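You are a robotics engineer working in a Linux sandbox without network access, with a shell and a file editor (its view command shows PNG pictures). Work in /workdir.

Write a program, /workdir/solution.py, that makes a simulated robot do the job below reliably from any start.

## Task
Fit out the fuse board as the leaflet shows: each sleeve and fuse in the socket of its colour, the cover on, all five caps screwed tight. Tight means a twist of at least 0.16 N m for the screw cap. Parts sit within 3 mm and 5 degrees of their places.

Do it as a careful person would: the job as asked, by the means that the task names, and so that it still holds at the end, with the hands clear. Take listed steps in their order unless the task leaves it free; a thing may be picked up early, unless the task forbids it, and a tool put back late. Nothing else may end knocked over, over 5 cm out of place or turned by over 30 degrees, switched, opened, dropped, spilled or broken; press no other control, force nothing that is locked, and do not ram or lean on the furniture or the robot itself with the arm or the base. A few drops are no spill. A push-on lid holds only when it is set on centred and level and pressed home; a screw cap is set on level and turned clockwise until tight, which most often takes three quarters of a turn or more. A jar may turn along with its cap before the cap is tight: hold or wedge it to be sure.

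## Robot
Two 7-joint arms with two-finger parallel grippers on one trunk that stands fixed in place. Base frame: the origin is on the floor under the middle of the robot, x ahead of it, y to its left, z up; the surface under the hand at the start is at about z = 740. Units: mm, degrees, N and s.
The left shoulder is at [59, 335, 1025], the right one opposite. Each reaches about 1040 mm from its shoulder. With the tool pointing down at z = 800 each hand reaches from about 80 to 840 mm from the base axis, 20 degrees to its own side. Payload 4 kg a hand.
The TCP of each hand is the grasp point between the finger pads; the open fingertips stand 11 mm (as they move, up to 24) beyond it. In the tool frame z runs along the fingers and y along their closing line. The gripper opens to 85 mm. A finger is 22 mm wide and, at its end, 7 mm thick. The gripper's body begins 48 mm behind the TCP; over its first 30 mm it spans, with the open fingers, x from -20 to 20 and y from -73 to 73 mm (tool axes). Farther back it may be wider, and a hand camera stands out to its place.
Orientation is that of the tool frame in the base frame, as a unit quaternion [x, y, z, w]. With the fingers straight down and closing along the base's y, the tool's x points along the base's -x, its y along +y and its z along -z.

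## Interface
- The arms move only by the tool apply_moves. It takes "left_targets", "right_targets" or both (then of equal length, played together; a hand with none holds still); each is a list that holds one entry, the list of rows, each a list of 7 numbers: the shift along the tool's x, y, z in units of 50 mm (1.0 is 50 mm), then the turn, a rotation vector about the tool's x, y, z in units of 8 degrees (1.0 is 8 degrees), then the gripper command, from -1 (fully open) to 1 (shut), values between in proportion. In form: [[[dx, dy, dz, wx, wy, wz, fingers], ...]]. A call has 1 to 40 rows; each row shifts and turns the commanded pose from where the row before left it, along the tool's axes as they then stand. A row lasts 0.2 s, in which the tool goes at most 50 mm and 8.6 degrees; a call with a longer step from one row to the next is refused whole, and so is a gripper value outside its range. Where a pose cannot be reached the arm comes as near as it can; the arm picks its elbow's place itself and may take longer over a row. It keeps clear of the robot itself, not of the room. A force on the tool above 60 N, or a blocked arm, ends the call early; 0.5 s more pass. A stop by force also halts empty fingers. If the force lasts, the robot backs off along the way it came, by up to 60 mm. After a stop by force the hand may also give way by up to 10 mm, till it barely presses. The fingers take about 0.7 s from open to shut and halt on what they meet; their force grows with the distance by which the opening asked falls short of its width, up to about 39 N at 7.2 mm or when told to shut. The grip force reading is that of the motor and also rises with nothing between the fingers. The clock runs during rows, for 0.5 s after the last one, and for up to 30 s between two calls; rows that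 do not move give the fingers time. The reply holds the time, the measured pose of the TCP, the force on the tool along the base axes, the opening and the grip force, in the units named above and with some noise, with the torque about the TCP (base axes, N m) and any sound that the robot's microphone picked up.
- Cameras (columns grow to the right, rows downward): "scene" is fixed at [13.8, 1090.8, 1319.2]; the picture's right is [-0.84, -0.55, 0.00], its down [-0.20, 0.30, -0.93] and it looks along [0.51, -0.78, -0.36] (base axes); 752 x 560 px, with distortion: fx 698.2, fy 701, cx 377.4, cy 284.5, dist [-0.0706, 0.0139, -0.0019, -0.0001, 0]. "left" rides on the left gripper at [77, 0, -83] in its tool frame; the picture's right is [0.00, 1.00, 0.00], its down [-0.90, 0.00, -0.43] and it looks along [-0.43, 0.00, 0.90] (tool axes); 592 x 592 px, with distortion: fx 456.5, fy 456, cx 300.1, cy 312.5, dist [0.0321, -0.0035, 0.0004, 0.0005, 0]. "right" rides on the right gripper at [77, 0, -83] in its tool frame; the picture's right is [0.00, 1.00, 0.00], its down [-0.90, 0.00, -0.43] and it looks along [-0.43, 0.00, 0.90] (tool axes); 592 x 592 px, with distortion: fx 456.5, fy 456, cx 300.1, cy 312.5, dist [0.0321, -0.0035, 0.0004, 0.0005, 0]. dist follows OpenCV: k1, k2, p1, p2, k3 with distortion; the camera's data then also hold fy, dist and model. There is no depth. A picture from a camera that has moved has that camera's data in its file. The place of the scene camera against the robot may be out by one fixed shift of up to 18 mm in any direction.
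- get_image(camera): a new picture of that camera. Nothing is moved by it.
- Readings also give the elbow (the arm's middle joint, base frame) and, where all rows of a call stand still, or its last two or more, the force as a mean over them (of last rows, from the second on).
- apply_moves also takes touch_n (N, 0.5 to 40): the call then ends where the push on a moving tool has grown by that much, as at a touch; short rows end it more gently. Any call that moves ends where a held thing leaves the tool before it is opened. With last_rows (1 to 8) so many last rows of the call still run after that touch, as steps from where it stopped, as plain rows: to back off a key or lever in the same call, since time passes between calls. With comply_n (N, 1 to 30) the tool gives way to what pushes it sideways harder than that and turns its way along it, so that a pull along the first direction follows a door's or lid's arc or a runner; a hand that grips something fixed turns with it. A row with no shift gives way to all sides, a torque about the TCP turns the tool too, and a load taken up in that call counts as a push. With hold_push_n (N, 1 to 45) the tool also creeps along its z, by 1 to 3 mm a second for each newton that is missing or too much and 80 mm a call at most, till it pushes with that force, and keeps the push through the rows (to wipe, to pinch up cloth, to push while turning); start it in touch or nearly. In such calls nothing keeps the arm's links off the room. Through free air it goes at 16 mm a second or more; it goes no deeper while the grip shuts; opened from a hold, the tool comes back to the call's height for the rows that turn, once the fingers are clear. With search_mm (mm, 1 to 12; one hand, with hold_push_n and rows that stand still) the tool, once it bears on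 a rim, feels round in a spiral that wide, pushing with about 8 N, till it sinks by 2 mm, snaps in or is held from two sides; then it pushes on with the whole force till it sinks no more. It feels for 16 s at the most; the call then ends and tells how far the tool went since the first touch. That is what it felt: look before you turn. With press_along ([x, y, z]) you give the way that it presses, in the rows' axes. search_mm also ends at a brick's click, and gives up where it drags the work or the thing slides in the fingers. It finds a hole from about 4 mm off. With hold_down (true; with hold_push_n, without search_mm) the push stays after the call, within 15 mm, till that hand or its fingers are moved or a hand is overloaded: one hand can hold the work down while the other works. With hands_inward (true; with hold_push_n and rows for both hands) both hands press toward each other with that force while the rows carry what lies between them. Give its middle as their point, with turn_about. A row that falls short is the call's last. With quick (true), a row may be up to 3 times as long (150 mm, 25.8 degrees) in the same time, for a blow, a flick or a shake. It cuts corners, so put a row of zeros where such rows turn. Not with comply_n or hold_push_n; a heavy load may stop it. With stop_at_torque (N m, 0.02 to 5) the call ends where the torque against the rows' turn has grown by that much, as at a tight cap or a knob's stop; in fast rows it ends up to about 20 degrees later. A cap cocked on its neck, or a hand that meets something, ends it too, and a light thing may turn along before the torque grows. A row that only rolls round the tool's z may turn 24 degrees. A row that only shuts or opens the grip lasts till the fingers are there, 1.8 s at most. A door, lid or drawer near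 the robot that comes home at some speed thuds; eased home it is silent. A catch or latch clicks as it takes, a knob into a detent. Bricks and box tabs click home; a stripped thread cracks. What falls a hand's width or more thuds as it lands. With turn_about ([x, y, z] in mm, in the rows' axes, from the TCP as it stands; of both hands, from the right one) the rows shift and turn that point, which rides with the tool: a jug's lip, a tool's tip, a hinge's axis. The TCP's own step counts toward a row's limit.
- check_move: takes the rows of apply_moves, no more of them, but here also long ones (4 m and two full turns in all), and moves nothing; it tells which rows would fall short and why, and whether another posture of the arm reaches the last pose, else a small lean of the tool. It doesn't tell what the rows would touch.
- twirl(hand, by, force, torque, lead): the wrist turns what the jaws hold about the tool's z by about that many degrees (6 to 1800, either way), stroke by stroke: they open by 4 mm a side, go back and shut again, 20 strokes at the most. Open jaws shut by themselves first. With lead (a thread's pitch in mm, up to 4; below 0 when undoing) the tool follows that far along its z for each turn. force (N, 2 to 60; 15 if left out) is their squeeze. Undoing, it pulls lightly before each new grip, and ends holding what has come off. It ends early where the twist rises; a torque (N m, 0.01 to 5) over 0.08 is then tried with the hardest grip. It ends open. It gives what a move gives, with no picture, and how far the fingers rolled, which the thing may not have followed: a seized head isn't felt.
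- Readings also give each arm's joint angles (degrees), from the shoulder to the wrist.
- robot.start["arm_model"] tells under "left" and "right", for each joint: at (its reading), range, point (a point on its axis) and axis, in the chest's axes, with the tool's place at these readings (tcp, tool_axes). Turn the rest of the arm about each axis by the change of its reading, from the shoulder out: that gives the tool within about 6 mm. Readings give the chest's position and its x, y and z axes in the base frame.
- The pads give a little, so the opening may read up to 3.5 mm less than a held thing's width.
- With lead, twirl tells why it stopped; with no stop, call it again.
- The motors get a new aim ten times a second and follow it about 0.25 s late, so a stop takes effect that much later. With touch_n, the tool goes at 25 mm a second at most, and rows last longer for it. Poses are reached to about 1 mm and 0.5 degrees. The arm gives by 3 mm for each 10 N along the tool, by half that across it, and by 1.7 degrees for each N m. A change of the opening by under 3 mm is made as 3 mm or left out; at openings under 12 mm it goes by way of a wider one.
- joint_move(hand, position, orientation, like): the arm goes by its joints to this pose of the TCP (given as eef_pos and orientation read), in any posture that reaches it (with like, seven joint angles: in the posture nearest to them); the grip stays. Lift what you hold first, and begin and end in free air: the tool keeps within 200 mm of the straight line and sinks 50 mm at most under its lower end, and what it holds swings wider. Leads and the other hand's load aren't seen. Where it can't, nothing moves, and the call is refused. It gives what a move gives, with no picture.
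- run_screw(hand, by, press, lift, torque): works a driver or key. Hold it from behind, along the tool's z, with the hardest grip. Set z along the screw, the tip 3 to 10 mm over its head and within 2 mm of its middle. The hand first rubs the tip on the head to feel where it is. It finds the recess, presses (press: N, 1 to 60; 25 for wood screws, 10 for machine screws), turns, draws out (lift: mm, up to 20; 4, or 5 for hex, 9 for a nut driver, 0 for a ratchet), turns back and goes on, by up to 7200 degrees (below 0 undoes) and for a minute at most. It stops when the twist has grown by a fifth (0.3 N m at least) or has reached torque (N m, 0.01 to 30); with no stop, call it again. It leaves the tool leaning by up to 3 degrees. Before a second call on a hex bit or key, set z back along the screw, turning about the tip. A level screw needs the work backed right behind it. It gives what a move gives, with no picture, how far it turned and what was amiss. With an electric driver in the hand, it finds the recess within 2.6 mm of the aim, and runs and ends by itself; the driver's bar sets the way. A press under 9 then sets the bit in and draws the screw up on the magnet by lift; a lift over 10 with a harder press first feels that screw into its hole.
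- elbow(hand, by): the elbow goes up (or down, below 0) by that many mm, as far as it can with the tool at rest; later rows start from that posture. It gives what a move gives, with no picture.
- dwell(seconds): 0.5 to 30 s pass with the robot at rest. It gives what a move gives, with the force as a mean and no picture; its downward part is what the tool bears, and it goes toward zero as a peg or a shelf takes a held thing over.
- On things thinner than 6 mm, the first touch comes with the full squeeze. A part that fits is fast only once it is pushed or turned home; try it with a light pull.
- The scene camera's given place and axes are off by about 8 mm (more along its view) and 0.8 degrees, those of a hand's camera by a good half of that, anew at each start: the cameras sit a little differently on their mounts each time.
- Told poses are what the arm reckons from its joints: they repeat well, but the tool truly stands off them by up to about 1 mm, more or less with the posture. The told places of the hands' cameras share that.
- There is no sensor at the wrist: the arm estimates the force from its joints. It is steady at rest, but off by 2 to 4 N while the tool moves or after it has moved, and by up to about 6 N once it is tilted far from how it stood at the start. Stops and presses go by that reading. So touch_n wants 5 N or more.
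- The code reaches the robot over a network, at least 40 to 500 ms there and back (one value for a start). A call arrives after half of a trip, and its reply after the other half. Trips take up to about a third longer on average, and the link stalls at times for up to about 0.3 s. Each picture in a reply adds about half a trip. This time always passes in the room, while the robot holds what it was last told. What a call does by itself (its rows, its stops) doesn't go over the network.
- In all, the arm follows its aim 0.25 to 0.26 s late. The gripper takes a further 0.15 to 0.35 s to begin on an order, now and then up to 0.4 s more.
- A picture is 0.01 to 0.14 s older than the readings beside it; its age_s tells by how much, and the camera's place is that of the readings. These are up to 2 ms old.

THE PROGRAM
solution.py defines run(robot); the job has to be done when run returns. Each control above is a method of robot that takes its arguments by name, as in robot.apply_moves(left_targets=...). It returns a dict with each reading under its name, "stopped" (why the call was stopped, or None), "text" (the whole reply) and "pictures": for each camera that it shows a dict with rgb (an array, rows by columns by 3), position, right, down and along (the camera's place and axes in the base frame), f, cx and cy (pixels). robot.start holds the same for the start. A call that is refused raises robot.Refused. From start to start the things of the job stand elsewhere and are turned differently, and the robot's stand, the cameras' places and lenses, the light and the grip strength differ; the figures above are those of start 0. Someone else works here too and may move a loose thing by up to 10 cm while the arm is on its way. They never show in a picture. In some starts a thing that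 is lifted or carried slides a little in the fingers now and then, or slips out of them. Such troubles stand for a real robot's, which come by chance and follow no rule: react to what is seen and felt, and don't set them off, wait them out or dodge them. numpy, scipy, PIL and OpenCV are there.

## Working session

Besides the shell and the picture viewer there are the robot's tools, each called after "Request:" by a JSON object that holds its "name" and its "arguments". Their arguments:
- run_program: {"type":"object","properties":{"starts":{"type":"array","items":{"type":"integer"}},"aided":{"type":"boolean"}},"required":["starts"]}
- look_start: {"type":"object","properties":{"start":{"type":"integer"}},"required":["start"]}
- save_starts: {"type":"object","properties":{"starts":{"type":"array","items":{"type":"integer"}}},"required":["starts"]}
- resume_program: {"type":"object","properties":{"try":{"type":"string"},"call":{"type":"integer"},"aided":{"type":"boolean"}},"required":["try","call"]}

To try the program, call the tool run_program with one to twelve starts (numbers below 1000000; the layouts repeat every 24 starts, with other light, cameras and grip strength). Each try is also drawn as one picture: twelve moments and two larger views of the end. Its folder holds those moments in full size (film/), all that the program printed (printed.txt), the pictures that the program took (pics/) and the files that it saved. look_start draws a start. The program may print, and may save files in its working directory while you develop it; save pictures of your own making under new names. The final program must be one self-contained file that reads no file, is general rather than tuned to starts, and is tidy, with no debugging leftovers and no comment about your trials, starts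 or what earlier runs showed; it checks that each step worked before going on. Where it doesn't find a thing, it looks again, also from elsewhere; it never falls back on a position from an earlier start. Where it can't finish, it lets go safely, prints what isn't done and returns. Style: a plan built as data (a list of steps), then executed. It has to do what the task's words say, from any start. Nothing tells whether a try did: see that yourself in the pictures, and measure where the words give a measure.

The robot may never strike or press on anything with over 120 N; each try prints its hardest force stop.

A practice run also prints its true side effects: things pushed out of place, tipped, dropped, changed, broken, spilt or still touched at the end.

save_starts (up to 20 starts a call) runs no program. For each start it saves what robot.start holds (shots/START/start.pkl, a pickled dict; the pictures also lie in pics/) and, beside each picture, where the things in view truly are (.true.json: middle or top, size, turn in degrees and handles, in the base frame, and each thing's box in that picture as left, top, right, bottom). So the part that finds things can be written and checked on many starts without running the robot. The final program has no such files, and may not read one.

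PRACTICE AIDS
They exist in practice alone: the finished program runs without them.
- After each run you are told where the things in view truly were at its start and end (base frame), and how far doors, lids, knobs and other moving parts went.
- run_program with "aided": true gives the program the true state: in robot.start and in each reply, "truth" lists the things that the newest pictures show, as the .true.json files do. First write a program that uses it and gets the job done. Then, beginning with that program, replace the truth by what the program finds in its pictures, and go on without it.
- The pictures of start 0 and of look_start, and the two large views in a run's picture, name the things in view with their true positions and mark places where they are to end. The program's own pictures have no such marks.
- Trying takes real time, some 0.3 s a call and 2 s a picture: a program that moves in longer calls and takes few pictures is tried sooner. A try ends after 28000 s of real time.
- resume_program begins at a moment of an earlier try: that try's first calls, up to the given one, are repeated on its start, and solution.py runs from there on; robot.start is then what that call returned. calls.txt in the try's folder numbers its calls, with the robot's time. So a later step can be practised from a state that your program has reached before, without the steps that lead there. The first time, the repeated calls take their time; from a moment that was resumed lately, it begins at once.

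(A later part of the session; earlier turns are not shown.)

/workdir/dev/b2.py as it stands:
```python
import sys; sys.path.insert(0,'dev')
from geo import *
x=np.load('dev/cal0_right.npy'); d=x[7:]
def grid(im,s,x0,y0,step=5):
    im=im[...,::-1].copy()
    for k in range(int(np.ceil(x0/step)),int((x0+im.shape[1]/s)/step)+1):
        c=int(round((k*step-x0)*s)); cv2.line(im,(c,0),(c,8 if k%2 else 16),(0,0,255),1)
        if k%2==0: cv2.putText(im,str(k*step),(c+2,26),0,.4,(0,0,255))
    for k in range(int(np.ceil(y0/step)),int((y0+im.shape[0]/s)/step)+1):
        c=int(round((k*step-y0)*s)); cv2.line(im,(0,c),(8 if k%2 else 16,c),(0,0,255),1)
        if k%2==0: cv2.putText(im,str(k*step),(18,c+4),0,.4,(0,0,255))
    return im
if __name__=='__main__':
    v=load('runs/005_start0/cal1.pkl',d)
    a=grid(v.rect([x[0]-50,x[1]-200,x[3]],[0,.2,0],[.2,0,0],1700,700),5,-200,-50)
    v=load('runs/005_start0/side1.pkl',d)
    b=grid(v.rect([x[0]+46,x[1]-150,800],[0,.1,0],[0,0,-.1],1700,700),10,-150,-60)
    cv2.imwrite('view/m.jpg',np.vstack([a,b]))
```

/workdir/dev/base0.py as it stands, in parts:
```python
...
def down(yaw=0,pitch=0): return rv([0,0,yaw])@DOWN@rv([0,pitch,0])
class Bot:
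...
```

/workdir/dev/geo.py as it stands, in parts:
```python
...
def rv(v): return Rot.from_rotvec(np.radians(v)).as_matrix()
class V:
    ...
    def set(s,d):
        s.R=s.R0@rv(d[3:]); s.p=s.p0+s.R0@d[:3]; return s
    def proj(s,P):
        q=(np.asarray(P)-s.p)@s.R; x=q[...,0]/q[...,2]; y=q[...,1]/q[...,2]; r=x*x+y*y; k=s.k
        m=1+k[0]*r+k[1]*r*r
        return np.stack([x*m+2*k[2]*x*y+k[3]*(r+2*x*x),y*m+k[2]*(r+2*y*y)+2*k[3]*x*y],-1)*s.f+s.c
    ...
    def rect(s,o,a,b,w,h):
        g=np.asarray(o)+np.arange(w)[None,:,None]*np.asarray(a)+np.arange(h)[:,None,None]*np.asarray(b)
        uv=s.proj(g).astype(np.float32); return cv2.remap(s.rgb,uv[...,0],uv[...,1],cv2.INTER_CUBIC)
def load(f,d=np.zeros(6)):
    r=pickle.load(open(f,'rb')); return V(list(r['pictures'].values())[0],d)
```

View /workdir/view/m.jpg

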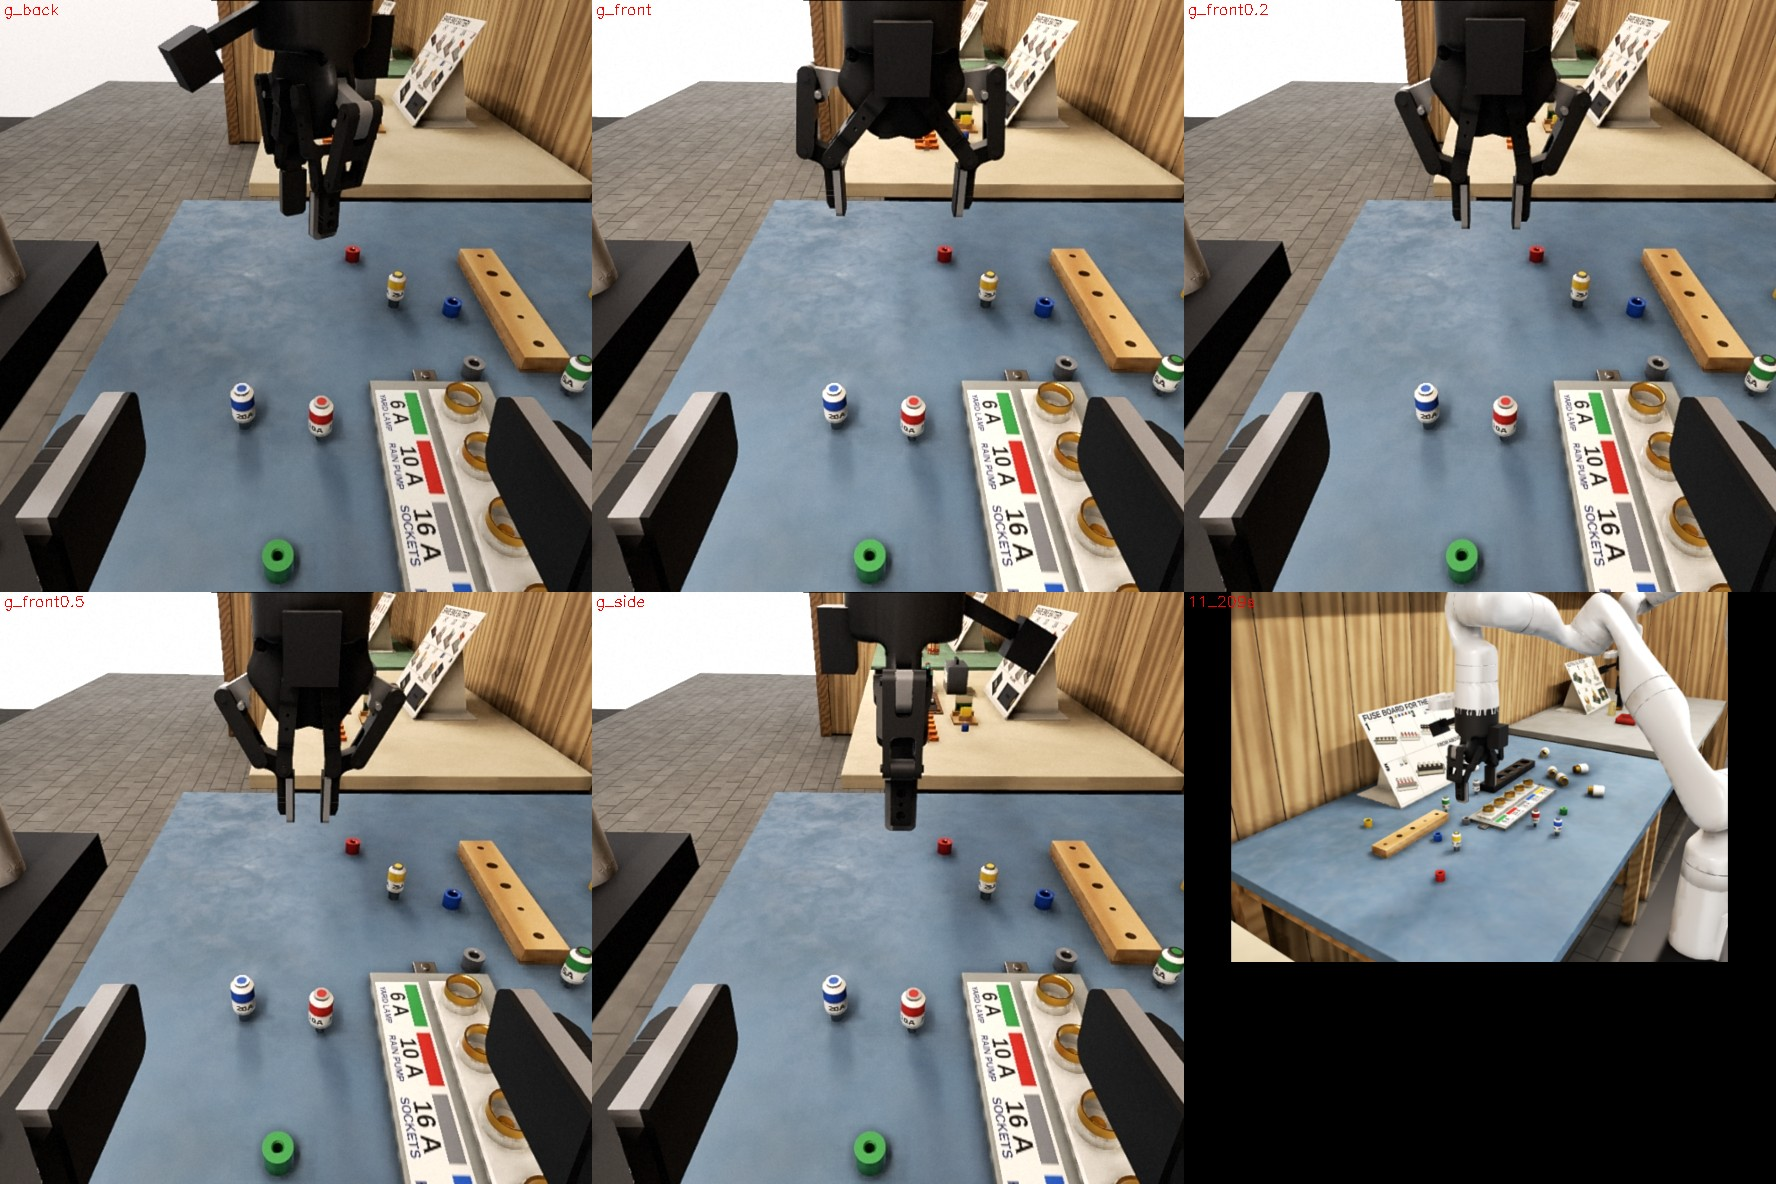

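```bash
cd /workdir; grep -E '^(cal|side|jm|mv)' runs/006_start0/printed.txt | head -14| sed 's/F \[.*q \[/q [/' ; cat > dev/b5.py <<'E'
import sys; sys.path.insert(0,'dev')
from geo import *
from b2 import grid
x=np.load('dev/cal0_right.npy'); d=x[7:]
o=[]
for n in ('g_side','g_front','g_front0.2','g_front0.5'):
    v=load(f'runs/006_start0/{n}.pkl',d)
    im=v.rect([500-(70 if n=='g_side' else 90),130,950+130],[1/2.5,0,0],[0,0,-1/2.5],450,400)
    im=(255*(im/255.)**.55).astype(np.uint8)
    im=cv2.resize(im,None,fx=2,fy=2,interpolation=cv2.INTER_CUBIC)
    o.append(grid(im,5,-70 if n=='g_side' else -90,-130))
cv2.imwrite('view/m.jpg',np.vstack([np.hstack(o[:2]),np.hstack(o[2:])]))
E
python3 dev/b5.py
```

```text
jm [449.8, 449.9, 999.8] [1.0, 0.001, 0.0, 0.0] q [-18.2, 16.2, -1.3, 96.2, 0.4, 67.6, 16.8] 85.1 7.1 None
jm [449.4, -450.0, 1000.1] [1.0, -0.001, 0.0, 0.0] q [-16.9, 16.1, 0.5, 96.3, -0.1, 67.6, 17.4] 85.1 15.2 None
mv [399.6, 299.5, 849.4] [1.0, 0.0, 0.0, -0.002] q [1.3, 22.3, -4.8, 122.2, 3.4, 35.7, -8.5] 85.1 18.9 None
side [500.1, -149.3, 999.6] [0.541, 0.542, 0.455, -0.454] q [-36.2, 50.1, -31.7, 103.7, -58.6, 70.2, 141.9] 85.1 100.8 None
cal [620.4, -28.4, 999.3] [0.962, 0.171, 0.211, -0.037] q [53.7, 33.8, 40.0, 80.5, -26.1, 49.1, 9.9] 85.1 129.6 None
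cal [619.9, -29.2, 860.0] [0.985, 0.175, 0.0, -0.001] q [41.9, 56.2, 34.6, 56.7, -29.4, 74.6, 7.7] 85.1 132.9 None
cal [619.9, -29.3, 860.1] [0.575, 0.818, -0.001, 0.002] q [34.3, 54.0, 14.8, 56.0, -12.3, 71.5, 88.3] 85.1 137.7 None
cal [620.1, -28.9, 859.8] [0.82, -0.573, -0.002, -0.003] q [45.7, 58.4, 45.7, 57.2, -39.0, 77.4, -77.4] 85.1 144.7 None
cal [620.1, -29.2, 859.9] [0.94, 0.165, 0.295, -0.05] q [41.2, 38.6, 14.7, 102.3, -17.6, 6.0, 4.5] 85.1 149.6 None
cal [629.8, -148.9, 830.3] [0.984, 0.175, 0.003, 0.0] q [24.4, 50.3, 13.9, 69.8, -12.3, 61.0, 10.8] 85.1 153.0 None
cal [630.7, 90.7, 829.7] [0.985, 0.175, -0.001, 0.0] q [36.5, 70.2, 1.4, 24.8, -1.4, 85.1, -15.9] 85.1 157.3 None
cal [629.1, -28.9, 829.3] [0.845, 0.535, 0.001, 0.0] q [24.0, 57.2, -9.2, 54.8, 8.3, 68.4, 32.6] 85.1 160.9 None
cal [630.3, -29.3, 829.9] [0.962, -0.213, 0.168, 0.036] q [47.3, 51.5, 22.6, 73.5, -0.8, 46.9, -58.9] 85.1 165.7 None
cal [498.7, 134.0, 949.6] [-0.258, 0.966, -0.003, 0.0] q [62.0, 75.9, 117.9, 89.6, -74.7, 117.2, -175.1] 85.1 171.8 None
```

View /workdir/view/m.jpg

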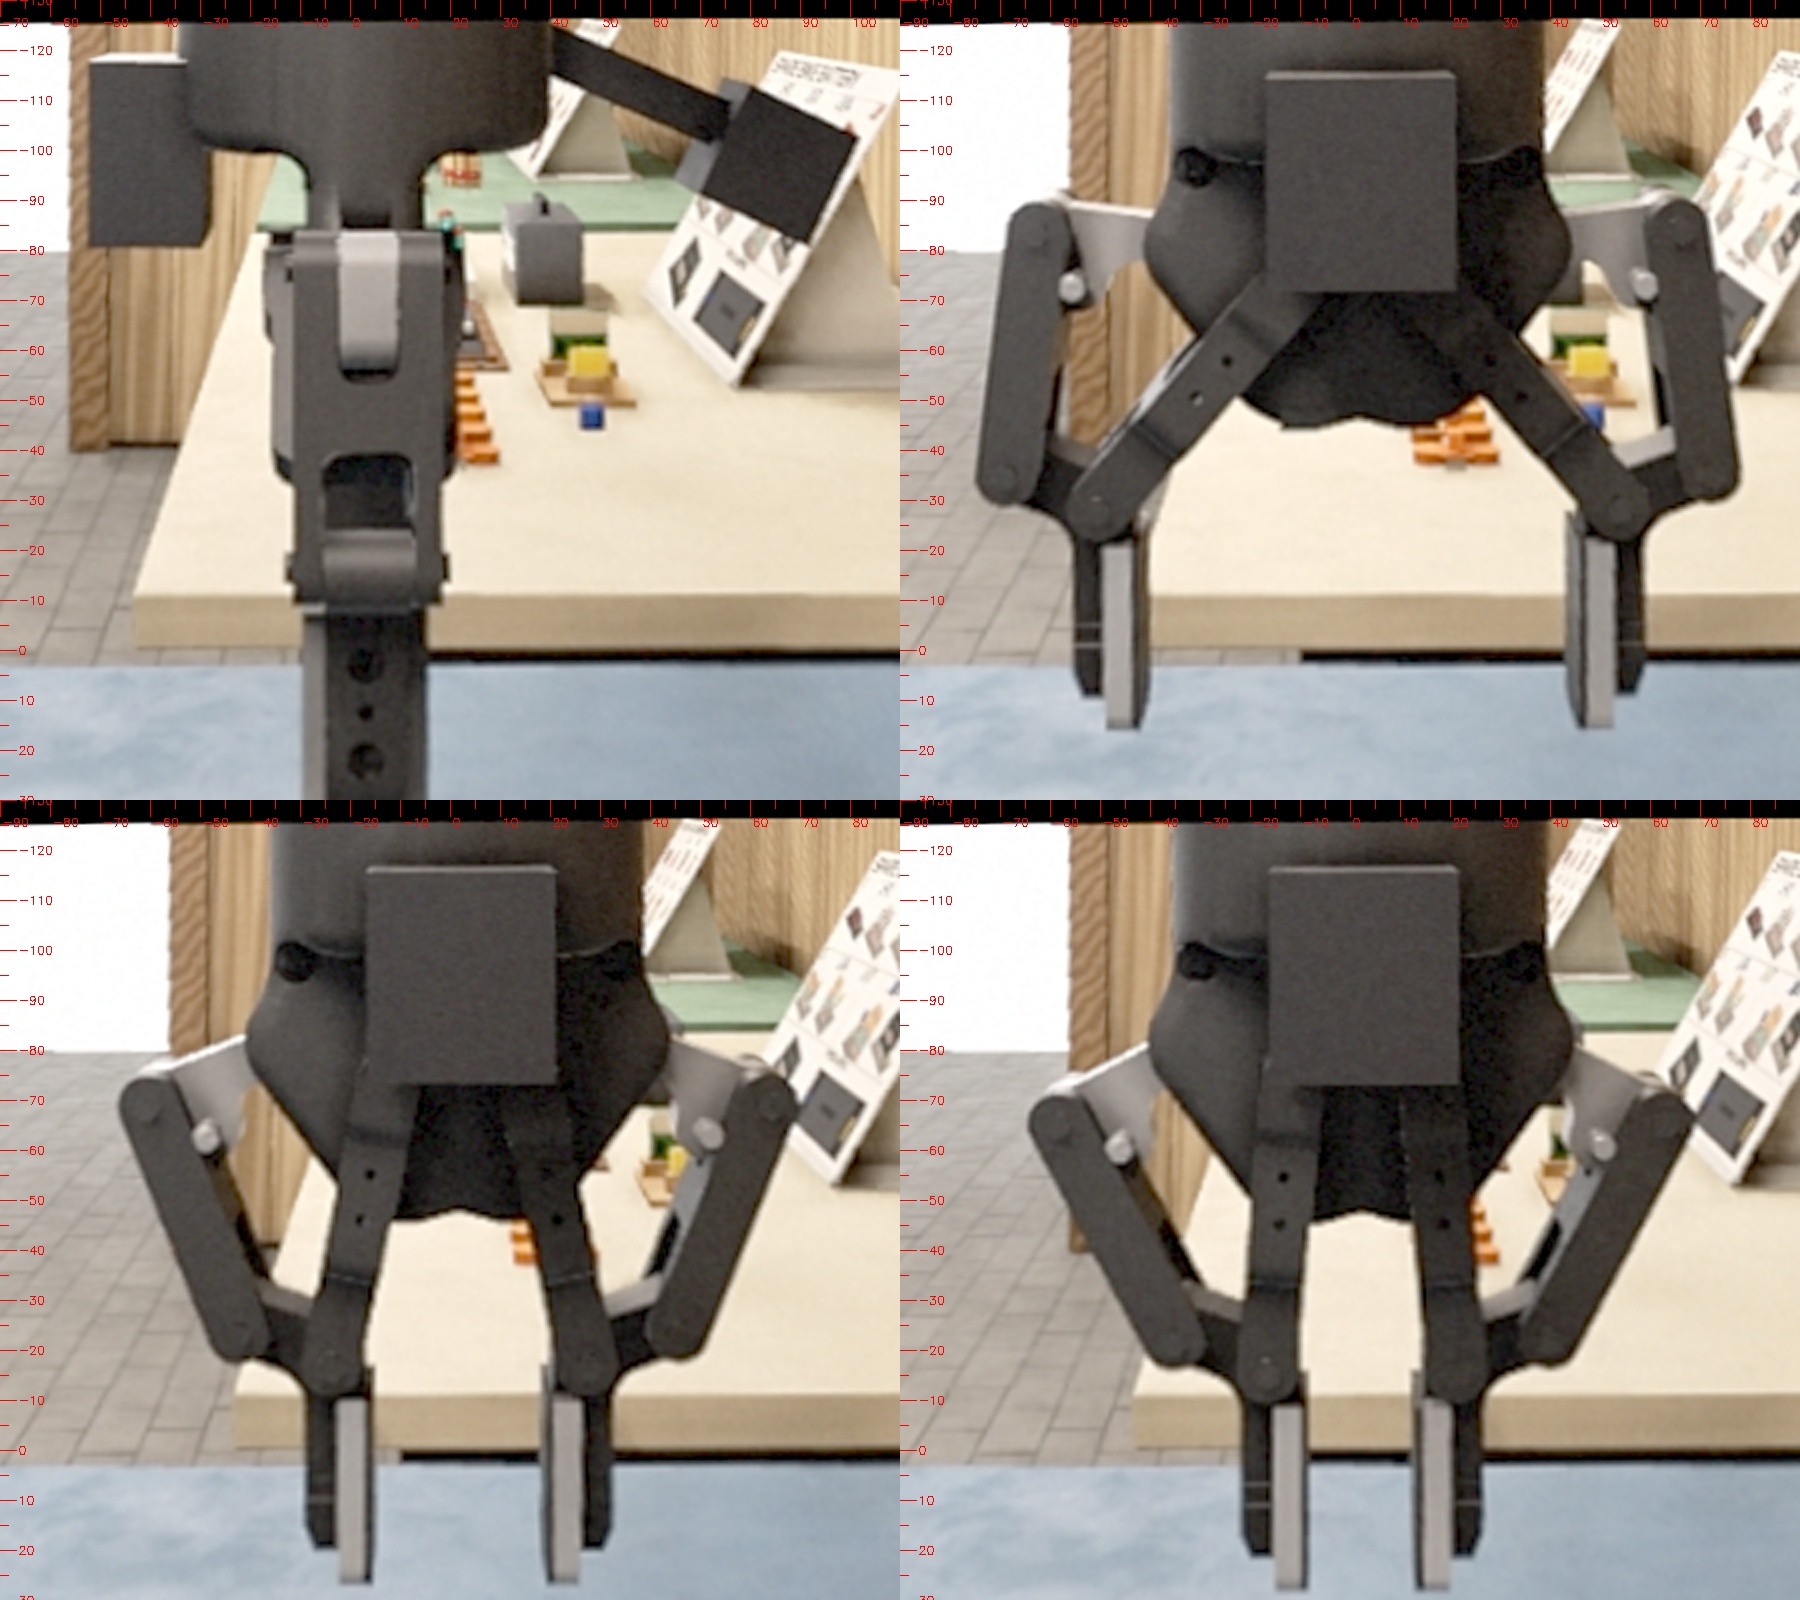

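```bash
cd /workdir; cat > dev/b6.py <<'E'
import sys; sys.path.insert(0,'dev')
from geo import *
x0=np.load('dev/cal0_right.npy')
def samp(im,uv): return cv2.remap(im,uv[...,0].astype(np.float32),uv[...,1].astype(np.float32),cv2.INTER_LINEAR)
a=np.radians(np.arange(0,360,30)); U=np.c_[np.cos(a),np.sin(a),0*a]
P=[];N=[];K=[]
for i in range(5):
    cy=(i-2)*60
    for t in np.linspace(-.4,.4,9):
        for s in (-1,1): P.append([-40.75+s*6.2,cy+t*52.8,0]);N.append([s,0,0]);K.append(0)
    for t in np.linspace(-.3,.3,4):
        for s in (-1,1): P.append([-40.75+t*12.4,cy+s*26.4,0]);N.append([0,s,0]);K.append(0)
    for u in U: P.append([0,cy,25.72]+u*16.04);N.append(u);K.append(1)
    for u in U: P.append([0,cy,15.72]+u*16.04);N.append(u);K.append(2)
P0,N0,K=map(np.array,(P,N,K))
def model(x):
    R=rv([0,0,x[2]]); return P0@R.T+[x[0],x[1],x[3]],N0@R.T
M=np.array([[0,1,0],[-.9026,0,-.4305],[-.4305,0,.9026]]).T
for h,ids in (('right',range(9)),('left',[2,3,5,7,8])):
  for mode in ('cam','tcp'):
    vs=[]
    for i in ids:
        r=pickle.load(open(f'runs/006_start0/c_{h}{i}.pkl','rb')); v=V(r['pictures'][h]); Rt=v.R0@M.T
        q=np.array(r['read'][h+'_eef_pos'])+Rt@[77,0,-83]
        if mode=='tcp': print('   cam-tcp',v.p0-q); v.p0=q
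        vs.append(v)
    x=np.r_[x0[0]+40.75,x0[1],0,x0[3],x0[7:] if h=='right' else [-6,-3,0,0,0,0]]
    for rng in (14,12,10,8,5,3,2,2):
        obs=[]; P,N=model(x)
        for v in vs:
            v.set(x[4:]); uv=v.proj(P); T=np.cross(N,[0,0,1]); t=v.proj(P+T*.1)-uv; n=np.c_[t[:,1],-t[:,0]]; n/=np.linalg.norm(n,axis=1)[:,None]
            n*=np.sign(((v.proj(P+N*.1)-uv)*n).sum(1))[:,None]
            ss=np.arange(-rng-1,rng+1.01,.25); c=samp(v.rgb.astype(np.float32),uv[:,None]+ss[None,:,None]*n[:,None]); pr=np.where((K==0)[:,None],c.min(2),c[...,2]-.75*c[...,0])
            g=pr[:,8:]-pr[:,:-8]; j=g.argmax(1); ok=(g.max(1)>25)&(uv>8).all(1)&(uv<584).all(1)&(j>0)&(j<g.shape[1]-1)&((uv[:,1]<385)|(abs(uv[:,0]-315)<160))
            f=((P-v.p)*N).sum(1)/np.linalg.norm(P-v.p,axis=1); ok&=(K==0)|((K==1)&(f>.03))|((K==2)&(f<-.03))
            w=np.clip(g-.5*g.max(1)[:,None],0,None)*(abs(np.arange(g.shape[1])-j[:,None])<8); off=(w*ss[4:-4]).sum(1)/(w.sum(1)+1e-6)
            obs.append((ok,uv+off[:,None]*n,n))
        def res(x):
            P,N=model(x); return [((v.set(x[4:]).proj(P)-q)*n).sum(1)[ok] for v,(ok,q,n) in zip(vs,obs)]
        x=least_squares(lambda x:np.concatenate(res(x)),x,loss='cauchy',f_scale=rng/4).x
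    print(h,mode,x,[(len(r),round(float(np.median(abs(r))),2)) for r in res(x)])
    # per-view board pose
    for v,(ok,q,n) in zip(vs,obs):
        v.set(x[4:]); y=least_squares(lambda y:((v.proj(model(y)[0])-q)*n).sum(1)[ok],x[:4],loss='cauchy',f_scale=.5); print('      ',y.x-x[:4],round(np.median(abs(y.fun)),2))
E
python3 dev/b6.py
```

```text
right cam [649.39 -29.38   0.03 749.48  -3.41   1.49   5.8   -0.09  -0.22  -0.66] [(176, 0.09), (137, 0.27), (154, 0.12), (156, 0.1), (123, 0.18), (75, 0.08), (56, 0.1), (156, 0.23), (104, 0.16)]
       [0.04 0.12 0.01 0.39] 0.11
       [ 0.06 -0.07  0.03 -0.19] 0.06
       [ 0.02 -0.04 -0.    0.14] 0.07
       [-0.02  0.01  0.02 -0.05] 0.09
       [ 0.08 -0.37 -0.01  0.42] 0.06
       [-0.05  0.07 -0.02 -0.12] 0.09
       [-0.05  0.05  0.03 -0.1 ] 0.06
       [-0.05  0.14 -0.02  0.08] 0.08
       [-0.14  0.07  0.04 -0.22] 0.05
   cam-tcp [ 0.45  0.54 -0.22]
   cam-tcp [ 0.85  0.51 -0.11]
   cam-tcp [0.8  0.37 0.06]
   cam-tcp [ 0.8   0.57 -0.16]
   cam-tcp [ 0.66  0.33 -0.03]
   cam-tcp [ 0.73  0.76 -0.38]
   cam-tcp [ 0.34  0.29 -0.37]
   cam-tcp [ 0.9   0.48 -0.1 ]
   cam-tcp [ 0.84  0.54 -0.24]
right tcp [648.55 -29.88  -0.05 749.71  -3.3    1.38   5.73  -0.15  -0.26  -0.59] [(177, 0.11), (138, 0.11), (153, 0.13), (156, 0.13), (123, 0.14), (77, 0.2), (57, 0.23), (156, 0.39), (104, 0.31)]
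       [0.1  0.16 0.01 0.49] 0.11
       [-0.04 -0.12  0.01 -0.2 ] 0.06
       [ 0.05 -0.03 -0.    0.01] 0.08
       [ 0.02 -0.02  0.02  0.05] 0.11
       [ 0.09 -0.16 -0.    0.38] 0.05
       [ 0.16 -0.2  -0.03  0.11] 0.09
       [0.21 0.25 0.03 0.13] 0.07
       [-0.14  0.1  -0.04  0.11] 0.08
       [-0.2   0.13  0.05 -0.15] 0.05
left cam [647.02 -28.93  -0.33 750.93  -6.45  -0.68   2.89   0.36  -0.39   0.18] [(157, 0.11), (151, 0.19), (152, 0.17), (108, 0.1), (140, 0.09)]
       [ 0.01 -0.03 -0.   -0.1 ] 0.1
       [-0.09 -0.11 -0.    0.02] 0.11
       [ 0.03  0.07 -0.01  0.14] 0.11
       [-0.11  0.04 -0.01 -0.15] 0.09
       [-0.03 -0.01  0.01 -0.03] 0.09
   cam-tcp [-1.31  0.9   0.04]
   cam-tcp [-1.22  0.69  0.3 ]
   cam-tcp [-0.92  0.9   0.3 ]
   cam-tcp [-0.91  1.03  0.12]
   cam-tcp [-1.11  1.13  0.15]
left tcp [648.03 -29.73  -0.02 751.55  -6.92  -0.6    2.22   0.28  -0.29  -0.1 ] [(157, 0.27), (150, 0.18), (152, 0.15), (107, 0.33), (139, 0.1)]
       [ 0.17  0.05 -0.02  0.07] 0.09
       [ 0.12 -0.04  0.   -0.16] 0.11
       [-0.07 -0.06 -0.   -0.02] 0.1
       [-0.22  0.06 -0.02 -0.1 ] 0.09
       [-0.02 -0.02 -0.   -0.06] 0.09
```

```bash
cd /workdir; cat dev/base0.py > solution.py; cat >> solution.py <<'E'
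def run(robot):
    b=Bot(robot)
    def P(yaw,tilt=0): return down(180+yaw,tilt)
    def jm(h,p,R,like):
        b.last=robot.joint_move(hand=h,position=list(map(float,p)),orientation=Rot.from_matrix(R).as_quat().tolist(),like=like)
    out=[]
    def go(h,p,R):
        rows=b.rows(h,p,R)+[[0,0,0,0,0,0,-1]]*2
        b.last=robot.apply_moves(**{h+'_targets':[rows]})
        r=robot.get_image(camera=h); r['read']={k:v for k,v in b.last.items() if k not in('pictures','truth')}; r['hand']=h; out.append(r)
        e=np.array(b.last[h+'_eef_pos'])-p
        if np.abs(e).max()>2: print('short',h,p,e)
    jm('left',[350,500,1040],P(0,25),[0,20,0,100,0,40,0])
    jm('right',[350,-500,1040],P(0,25),[0,20,0,100,0,40,0])
    for h,s in (('left',1),('right',-1)):
        for x,y in ((390,470),(690,470),(690,160),(390,160)):
            go(h,[x,y*s,1040],P(0,25))
        b.go(h,[350,500*s,1040],P(0,25))
    pickle.dump(out,open('survey.pkl','wb'))
E
```

```text
(no output)
```

Request:
{"name": "run_program", "arguments": {"starts": [2,13,17,5,21,7], "aided": true}}

```text
start 2: the program ran to its end; ended at 39 s after 20 calls; force stops 0; side effects: none; picture: runs/007_start2/film.png
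truly, at the start (base frame, mm): fuse cover middle [387.0, -154.0, 752.0], turned 97.0 degrees; green gauge sleeve middle [656.0, 327.0, 749.0], turned 24.0 degrees; six amp fuse middle [604.0, 341.0, 765.0], turned 91.0 degrees; red gauge sleeve middle [787.0, 23.0, 749.0], turned -5.0 degrees; ten amp fuse middle [633.0, 180.0, 765.0], turned 3.0 degrees; grey gauge sleeve middle [553.0, 251.0, 749.0], turned -20.0 degrees; sixteen amp fuse middle [708.0, -136.0, 765.0], turned 50.0 degrees; blue gauge sleeve middle [569.0, 142.0, 749.0], turned 136.0 degrees; twenty amp fuse middle [808.0, 177.0, 765.0], turned -175.0 degrees; yellow gauge sleeve middle [590.0, 451.0, 749.0], turned -132.0 degrees; twenty-five amp fuse middle [794.0, 338.0, 750.0], turned 88.0 degrees; screw cap middle [763.0, -252.0, 757.0], turned 26.0 degrees; screw cap middle [725.0, -443.0, 757.0], turned -41.0 degrees; screw cap middle [783.0, -339.0, 757.0], turned 141.0 degrees; screw cap middle [514.0, -333.0, 757.0], turned -44.0 degrees; screw cap middle [733.0, -76.0, 757.0], turned -72.0 degrees
truly, at the end (base frame, mm): fuse cover middle [387.0, -154.0, 752.0], turned 97.0 degrees; green gauge sleeve middle [656.0, 327.0, 749.0], turned 24.0 degrees; six amp fuse middle [604.0, 341.0, 765.0], turned 91.0 degrees; red gauge sleeve middle [787.0, 23.0, 749.0], turned -5.0 degrees; ten amp fuse middle [633.0, 180.0, 765.0], turned 3.0 degrees; grey gauge sleeve middle [553.0, 251.0, 749.0], turned -20.0 degrees; sixteen amp fuse middle [708.0, -136.0, 765.0], turned 50.0 degrees; blue gauge sleeve middle [569.0, 142.0, 749.0], turned 136.0 degrees; twenty amp fuse middle [808.0, 177.0, 765.0], turned -175.0 degrees; yellow gauge sleeve middle [590.0, 451.0, 749.0], turned -132.0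 degrees; twenty-five amp fuse middle [794.0, 338.0, 750.0], turned 88.0 degrees; screw cap middle [763.0, -252.0, 757.0], turned 26.0 degrees; screw cap middle [725.0, -443.0, 757.0], turned -41.0 degrees; screw cap middle [783.0, -339.0, 757.0], turned 141.0 degrees; screw cap middle [514.0, -333.0, 757.0], turned -44.0 degrees; screw cap middle [733.0, -76.0, 757.0], turned -72.0 degrees
go left [ 350  500 1040] err [ 1.1  0.3 -0.7] ang [-0.1  0.  -0. ] None F [-0.7, -2.0, -0.4] w 85.3 0.0 t 25.9 [] 0.6
go right [ 350 -500 1040] err [ 0.7 -0.5  0. ] ang [0.2 0.  0. ] None F [-0.5, 3.8, 2.3] w 85.3 0.0 t 39.4 [] 0.6

start 13: the program ran to its end; ended at 39 s after 20 calls; force stops 0; side effects: none; picture: runs/007_start13/film.png
truly, at the start (base frame, mm): fuse cover middle [760.0, -30.0, 752.0], turned -89.0 degrees; green gauge sleeve middle [843.0, 353.0, 749.0], turned -145.0 degrees; six amp fuse middle [486.0, 348.0, 765.0], turned -101.0 degrees; red gauge sleeve middle [898.0, 366.0, 749.0], turned 111.0 degrees; ten amp fuse middle [439.0, 130.0, 765.0], turned 92.0 degrees; grey gauge sleeve middle [533.0, 1.0, 749.0], turned 115.0 degrees; sixteen amp fuse middle [701.0, -116.0, 765.0], turned 93.0 degrees; blue gauge sleeve middle [568.0, 277.0, 749.0], turned 28.0 degrees; twenty amp fuse middle [633.0, 456.0, 765.0], turned -118.0 degrees; yellow gauge sleeve middle [444.0, 26.0, 749.0], turned -166.0 degrees; twenty-five amp fuse middle [627.0, 211.0, 765.0], turned 43.0 degrees; screw cap middle [726.0, -322.0, 757.0], turned 156.0 degrees; screw cap middle [596.0, -328.0, 757.0], turned -33.0 degrees; screw cap middle [493.0, -80.0, 757.0], turned 45.0 degrees; screw cap middle [772.0, -410.0, 757.0], turned 107.0 degrees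; screw cap middle [761.0, -248.0, 757.0], turned 176.0 degrees
truly, at the end (base frame, mm): fuse cover middle [760.0, -30.0, 752.0], turned -89.0 degrees; green gauge sleeve middle [843.0, 353.0, 749.0], turned -145.0 degrees; six amp fuse middle [486.0, 348.0, 765.0], turned -101.0 degrees; red gauge sleeve middle [898.0, 366.0, 749.0], turned 111.0 degrees; ten amp fuse middle [439.0, 130.0, 765.0], turned 92.0 degrees; grey gauge sleeve middle [533.0, 1.0, 749.0], turned 115.0 degrees; sixteen amp fuse middle [701.0, -116.0, 765.0], turned 93.0 degrees; blue gauge sleeve middle [568.0, 277.0, 749.0], turned 28.0 degrees; twenty amp fuse middle [633.0, 456.0, 765.0], turned -118.0 degrees; yellow gauge sleeve middle [444.0, 26.0, 749.0], turned -166.0 degrees; twenty-five amp fuse middle [627.0, 211.0, 765.0], turned 43.0 degrees; screw cap middle [726.0, -322.0, 757.0], turned 156.0 degrees; screw cap middle [596.0, -328.0, 757.0], turned -33.0 degrees; screw cap middle [493.0, -80.0, 757.0], turned 45.0 degrees; screw cap middle [772.0, -410.0, 757.0], turned 107.0 degrees; screw cap middle [761.0, -248.0, 757.0], turned 176.0 degrees
go left [ 350  500 1040] err [ 0.6 -0.7 -0.7] ang [ 0.1 -0.1 -0.1] None F [0.2, -0.3, 0.6] w 85.1 0.0 t 25.5 [] 0.7
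go right [ 350 -500 1040] err [1.2 0.6 0.2] ang [-0.2  0.   0.2] None F [1.1, 0.4, -0.8] w 85.1 0.1 t 38.6 [] 0.7

start 17: the program ran to its end; ended at 46 s after 20 calls; force stops 0; side effects: none; picture: runs/007_start17/film.png
truly, at the start (base frame, mm): fuse cover middle [461.0, -258.0, 752.0], turned -47.0 degrees; green gauge sleeve middle [694.0, 128.0, 749.0], turned -166.0 degrees; six amp fuse middle [500.0, 388.0, 765.0], turned 161.0 degrees; red gauge sleeve middle [567.0, 288.0, 749.0], turned 122.0 degrees; ten amp fuse middle [475.0, 335.0, 765.0], turned -2.0 degrees; grey gauge sleeve middle [688.0, 8.0, 749.0], turned -92.0 degrees; sixteen amp fuse middle [623.0, 238.0, 765.0], turned 54.0 degrees; blue gauge sleeve middle [567.0, 225.0, 749.0], turned -19.0 degrees; twenty amp fuse middle [502.0, 232.0, 765.0], turned 37.0 degrees; yellow gauge sleeve middle [477.0, 55.0, 749.0], turned -120.0 degrees; twenty-five amp fuse middle [881.0, 368.0, 765.0], turned -160.0 degrees; screw cap middle [680.0, -192.0, 757.0], turned 120.0 degrees; screw cap middle [425.0, -24.0, 757.0], turned 15.0 degrees; screw cap middle [746.0, -63.0, 757.0], turned -147.0 degrees; screw cap middle [561.0, -459.0, 757.0], turned -104.0 degrees; screw cap middle [769.0, -163.0, 757.0], turned -60.0 degrees
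truly, at the end (base frame, mm): fuse cover middle [461.0, -258.0, 752.0], turned -47.0 degrees; green gauge sleeve middle [694.0, 128.0, 749.0], turned -166.0 degrees; six amp fuse middle [500.0, 388.0, 765.0], turned 161.0 degrees; red gauge sleeve middle [567.0, 288.0, 749.0], turned 122.0 degrees; ten amp fuse middle [475.0, 335.0, 765.0], turned -2.0 degrees; grey gauge sleeve middle [688.0, 8.0, 749.0], turned -92.0 degrees; sixteen amp fuse middle [623.0, 238.0, 765.0], turned 54.0 degrees; blue gauge sleeve middle [567.0, 225.0, 749.0], turned -19.0 degrees; twenty amp fuse middle [502.0, 232.0, 765.0], turned 37.0 degrees; yellow gauge sleeve middle [477.0, 55.0, 749.0], turned -120.0 degrees; twenty-five amp fuse middle [881.0, 368.0, 765.0], turned -160.0 degrees; screw cap middle [680.0, -192.0, 757.0], turned 120.0 degrees; screw cap middle [425.0, -24.0, 757.0], turned 15.0 degrees; screw cap middle [746.0, -63.0, 757.0], turned -147.0 degrees; screw cap middle [561.0, -459.0, 757.0], turned -104.0 degrees; screw cap middle [769.0, -163.0, 757.0], turned -60.0 degrees
go left [ 350  500 1040] err [ 0.2 -0.9  0.1] ang [ 0.3 -0.4  0.2] None F [-0.1, 0.3, -0.5] w 85.2 0.0 t 29.3 [] 0.8
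go right [ 350 -500 1040] err [1.7 0.8 0.3] ang [0.1 0.  0. ] None F [1.3, 1.4, -1.5] w 85.2 0.1 t 45.7 [] 0.7

start 5: the program ran to its end; ended at 44 s after 20 calls; force stops 0; side effects: none; picture: runs/007_start5/film.png
truly, at the start (base frame, mm): fuse cover middle [700.0, -100.0, 752.0], turned -86.0 degrees; green gauge sleeve middle [635.0, 174.0, 749.0], turned 149.0 degrees; six amp fuse middle [582.0, 189.0, 765.0], turned 70.0 degrees; red gauge sleeve middle [820.0, 243.0, 749.0], turned -87.0 degrees; ten amp fuse middle [650.0, 363.0, 765.0], turned 98.0 degrees; grey gauge sleeve middle [418.0, -26.0, 749.0], turned -72.0 degrees; sixteen amp fuse middle [776.0, 64.0, 765.0], turned 72.0 degrees; blue gauge sleeve middle [445.0, 160.0, 749.0], turned -168.0 degrees; twenty amp fuse middle [767.0, -200.0, 765.0], turned 44.0 degrees; yellow gauge sleeve middle [485.0, 229.0, 749.0], turned -21.0 degrees; twenty-five amp fuse middle [491.0, 181.0, 765.0], turned 85.0 degrees; screw cap middle [597.0, -356.0, 757.0], turned -65.0 degrees; screw cap middle [483.0, -228.0, 757.0], turned 82.0 degrees; screw cap middle [450.0, -311.0, 757.0], turned -31.0 degrees; screw cap middle [436.0, -116.0, 757.0], turned 39.0 degrees; screw cap middle [567.0, -448.0, 757.0], turned 0.0 degrees
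truly, at the end (base frame, mm): fuse cover middle [700.0, -100.0, 752.0], turned -86.0 degrees; green gauge sleeve middle [635.0, 174.0, 749.0], turned 149.0 degrees; six amp fuse middle [582.0, 189.0, 765.0], turned 70.0 degrees; red gauge sleeve middle [820.0, 243.0, 749.0], turned -87.0 degrees; ten amp fuse middle [650.0, 363.0, 765.0], turned 98.0 degrees; grey gauge sleeve middle [418.0, -26.0, 749.0], turned -72.0 degrees; sixteen amp fuse middle [776.0, 64.0, 765.0], turned 72.0 degrees; blue gauge sleeve middle [445.0, 160.0, 749.0], turned -168.0 degrees; twenty amp fuse middle [767.0, -200.0, 765.0], turned 44.0 degrees; yellow gauge sleeve middle [485.0, 229.0, 749.0], turned -21.0 degrees; twenty-five amp fuse middle [491.0, 181.0, 765.0], turned 85.0 degrees; screw cap middle [597.0, -356.0, 757.0], turned -65.0 degrees; screw cap middle [483.0, -228.0, 757.0], turned 82.0 degrees; screw cap middle [450.0, -311.0, 757.0], turned -31.0 degrees; screw cap middle [436.0, -116.0, 757.0], turned 39.0 degrees; screw cap middle [567.0, -448.0, 757.0], turned 0.0 degrees
go left [ 350  500 1040] err [-1.4  1.1 -0.1] ang [-0.3  0.  -0.2] None F [2.3, 2.3, 0.4] w 85.1 0.1 t 27.6 [] 0.7
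go right [ 350 -500 1040] err [0.1 1.1 1.1] ang [-0.1 -0.2 -0. ] None F [-0.1, -1.4, 1.1] w 85.1 0.0 t 43.8 [] 0.8

start 21: the program ran to its end; ended at 40 s after 20 calls; force stops 0; side effects: none; picture: runs/007_start21/film.png
truly, at the start (base frame, mm): fuse cover middle [716.0, 24.0, 752.0], turned -90.0 degrees; green gauge sleeve middle [445.0, 4.0, 749.0], turned 33.0 degrees; six amp fuse middle [626.0, 486.0, 765.0], turned 142.0 degrees; red gauge sleeve middle [650.0, 205.0, 749.0], turned 48.0 degrees; ten amp fuse middle [771.0, 510.0, 765.0], turned -166.0 degrees; grey gauge sleeve middle [455.0, 305.0, 749.0], turned -150.0 degrees; sixteen amp fuse middle [777.0, 182.0, 765.0], turned -90.0 degrees; blue gauge sleeve middle [448.0, 117.0, 749.0], turned 52.0 degrees; twenty amp fuse middle [632.0, 337.0, 765.0], turned -108.0 degrees; yellow gauge sleeve middle [479.0, 165.0, 749.0], turned -74.0 degrees; twenty-five amp fuse middle [493.0, 440.0, 765.0], turned -97.0 degrees; screw cap middle [497.0, -127.0, 757.0], turned 29.0 degrees; screw cap middle [783.0, -303.0, 757.0], turned 7.0 degrees; screw cap middle [523.0, -263.0, 757.0], turned -76.0 degrees; screw cap middle [555.0, -349.0, 757.0], turned -43.0 degrees; screw cap middle [618.0, -246.0, 757.0], turned -11.0 degrees
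truly, at the end (base frame, mm): fuse cover middle [716.0, 24.0, 752.0], turned -90.0 degrees; green gauge sleeve middle [445.0, 4.0, 749.0], turned 33.0 degrees; six amp fuse middle [626.0, 486.0, 765.0], turned 142.0 degrees; red gauge sleeve middle [650.0, 205.0, 749.0], turned 48.0 degrees; grey gauge sleeve middle [455.0, 305.0, 749.0], turned -150.0 degrees; blue gauge sleeve middle [448.0, 117.0, 749.0], turned 52.0 degrees; twenty amp fuse middle [632.0, 337.0, 765.0], turned -108.0 degrees; yellow gauge sleeve middle [479.0, 165.0, 749.0], turned -74.0 degrees; twenty-five amp fuse middle [493.0, 440.0, 765.0], turned -97.0 degrees; screw cap middle [497.0, -127.0, 757.0], turned 29.0 degrees; screw cap middle [783.0, -303.0, 757.0], turned 7.0 degrees; screw cap middle [523.0, -263.0, 757.0], turned -76.0 degrees; screw cap middle [555.0, -349.0, 757.0], turned -43.0 degrees; screw cap middle [618.0, -246.0, 757.0], turned -11.0 degrees
go left [ 350  500 1040] err [-1.3 -1.6  1.5] ang [ 0.4 -0.1  0.3] None F [0.4, -1.0, 3.3] w 85.1 0.0 t 25.7 [] 0.7
go right [ 350 -500 1040] err [1.2 0.8 0.3] ang [-0.  -0.3  0.2] None F [2.3, 0.9, 0.8] w 85.1 0.1 t 39.8 [] 0.7

start 7: the program ran to its end; ended at 42 s after 20 calls; force stops 0; side effects: none; picture: runs/007_start7/film.png
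truly, at the start (base frame, mm): fuse cover middle [776.0, 93.0, 752.0], turned 83.0 degrees; green gauge sleeve middle [499.0, 148.0, 749.0], turned -100.0 degrees; six amp fuse middle [410.0, 341.0, 765.0], turned 122.0 degrees; red gauge sleeve middle [824.0, 393.0, 749.0], turned 167.0 degrees; ten amp fuse middle [474.0, 354.0, 765.0], turned 116.0 degrees; grey gauge sleeve middle [781.0, 515.0, 749.0], turned -164.0 degrees; sixteen amp fuse middle [624.0, 368.0, 765.0], turned 62.0 degrees; blue gauge sleeve middle [556.0, 512.0, 749.0], turned -153.0 degrees; twenty amp fuse middle [608.0, 465.0, 765.0], turned 4.0 degrees; yellow gauge sleeve middle [508.0, 470.0, 749.0], turned -161.0 degrees; twenty-five amp fuse middle [680.0, 107.0, 765.0], turned -70.0 degrees; screw cap middle [458.0, -44.0, 757.0], turned 14.0 degrees; screw cap middle [469.0, 58.0, 757.0], turned -165.0 degrees; screw cap middle [476.0, -154.0, 757.0], turned -87.0 degrees; screw cap middle [593.0, -158.0, 757.0], turned 126.0 degrees; screw cap middle [697.0, -130.0, 757.0], turned -46.0 degrees
truly, at the end (base frame, mm): fuse cover middle [776.0, 93.0, 752.0], turned 83.0 degrees; green gauge sleeve middle [499.0, 148.0, 749.0], turned -100.0 degrees; six amp fuse middle [410.0, 341.0, 765.0], turned 122.0 degrees; red gauge sleeve middle [824.0, 393.0, 749.0], turned 167.0 degrees; ten amp fuse middle [474.0, 354.0, 765.0], turned 116.0 degrees; grey gauge sleeve middle [781.0, 515.0, 749.0], turned -164.0 degrees; sixteen amp fuse middle [624.0, 368.0, 765.0], turned 62.0 degrees; blue gauge sleeve middle [556.0, 512.0, 749.0], turned -153.0 degrees; twenty amp fuse middle [608.0, 465.0, 765.0], turned 4.0 degrees; yellow gauge sleeve middle [508.0, 470.0, 749.0], turned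 -161.0 degrees; twenty-five amp fuse middle [680.0, 107.0, 765.0], turned -70.0 degrees; screw cap middle [458.0, -44.0, 757.0], turned 14.0 degrees; screw cap middle [469.0, 58.0, 757.0], turned -165.0 degrees; screw cap middle [476.0, -154.0, 757.0], turned -87.0 degrees; screw cap middle [593.0, -158.0, 757.0], turned 126.0 degrees; screw cap middle [697.0, -130.0, 757.0], turned -46.0 degrees
go left [ 350  500 1040] err [-1.3  0.3  0.2] ang [ 0.   0.  -0.1] None F [2.9, -0.6, 1.7] w 85.3 0.1 t 28.8 [] 0.6
go right [ 350 -500 1040] err [ 0.3 -0.3  1. ] ang [ 0.1 -0.3  0.1] None F [-0.6, 1.1, 0.3] w 85.3 0.0 t 41.7 [] 0.6
```

```bash
cd /workdir; ls runs
```

```text
002_start1
004_start0
005_start0
006_start0
007_start13
007_start17
007_start2
007_start21
007_start5
007_start7
```

```bash
cd /workdir
python3 - <<'E'
import pickle,numpy as np,cv2
rows=[]
for s in (2,13,17):
    o=pickle.load(open(f'runs/007_start{s}/survey.pkl','rb'))
    ims=[cv2.resize(o[i]['pictures'][o[i]['hand']]['rgb'][...,::-1],(440,440),interpolation=cv2.INTER_AREA) for i in (1,2,6,7)]
    rows.append(np.hstack(ims))
cv2.imwrite('view/m.jpg',np.vstack(rows))
E
```

```text
(no output)
```

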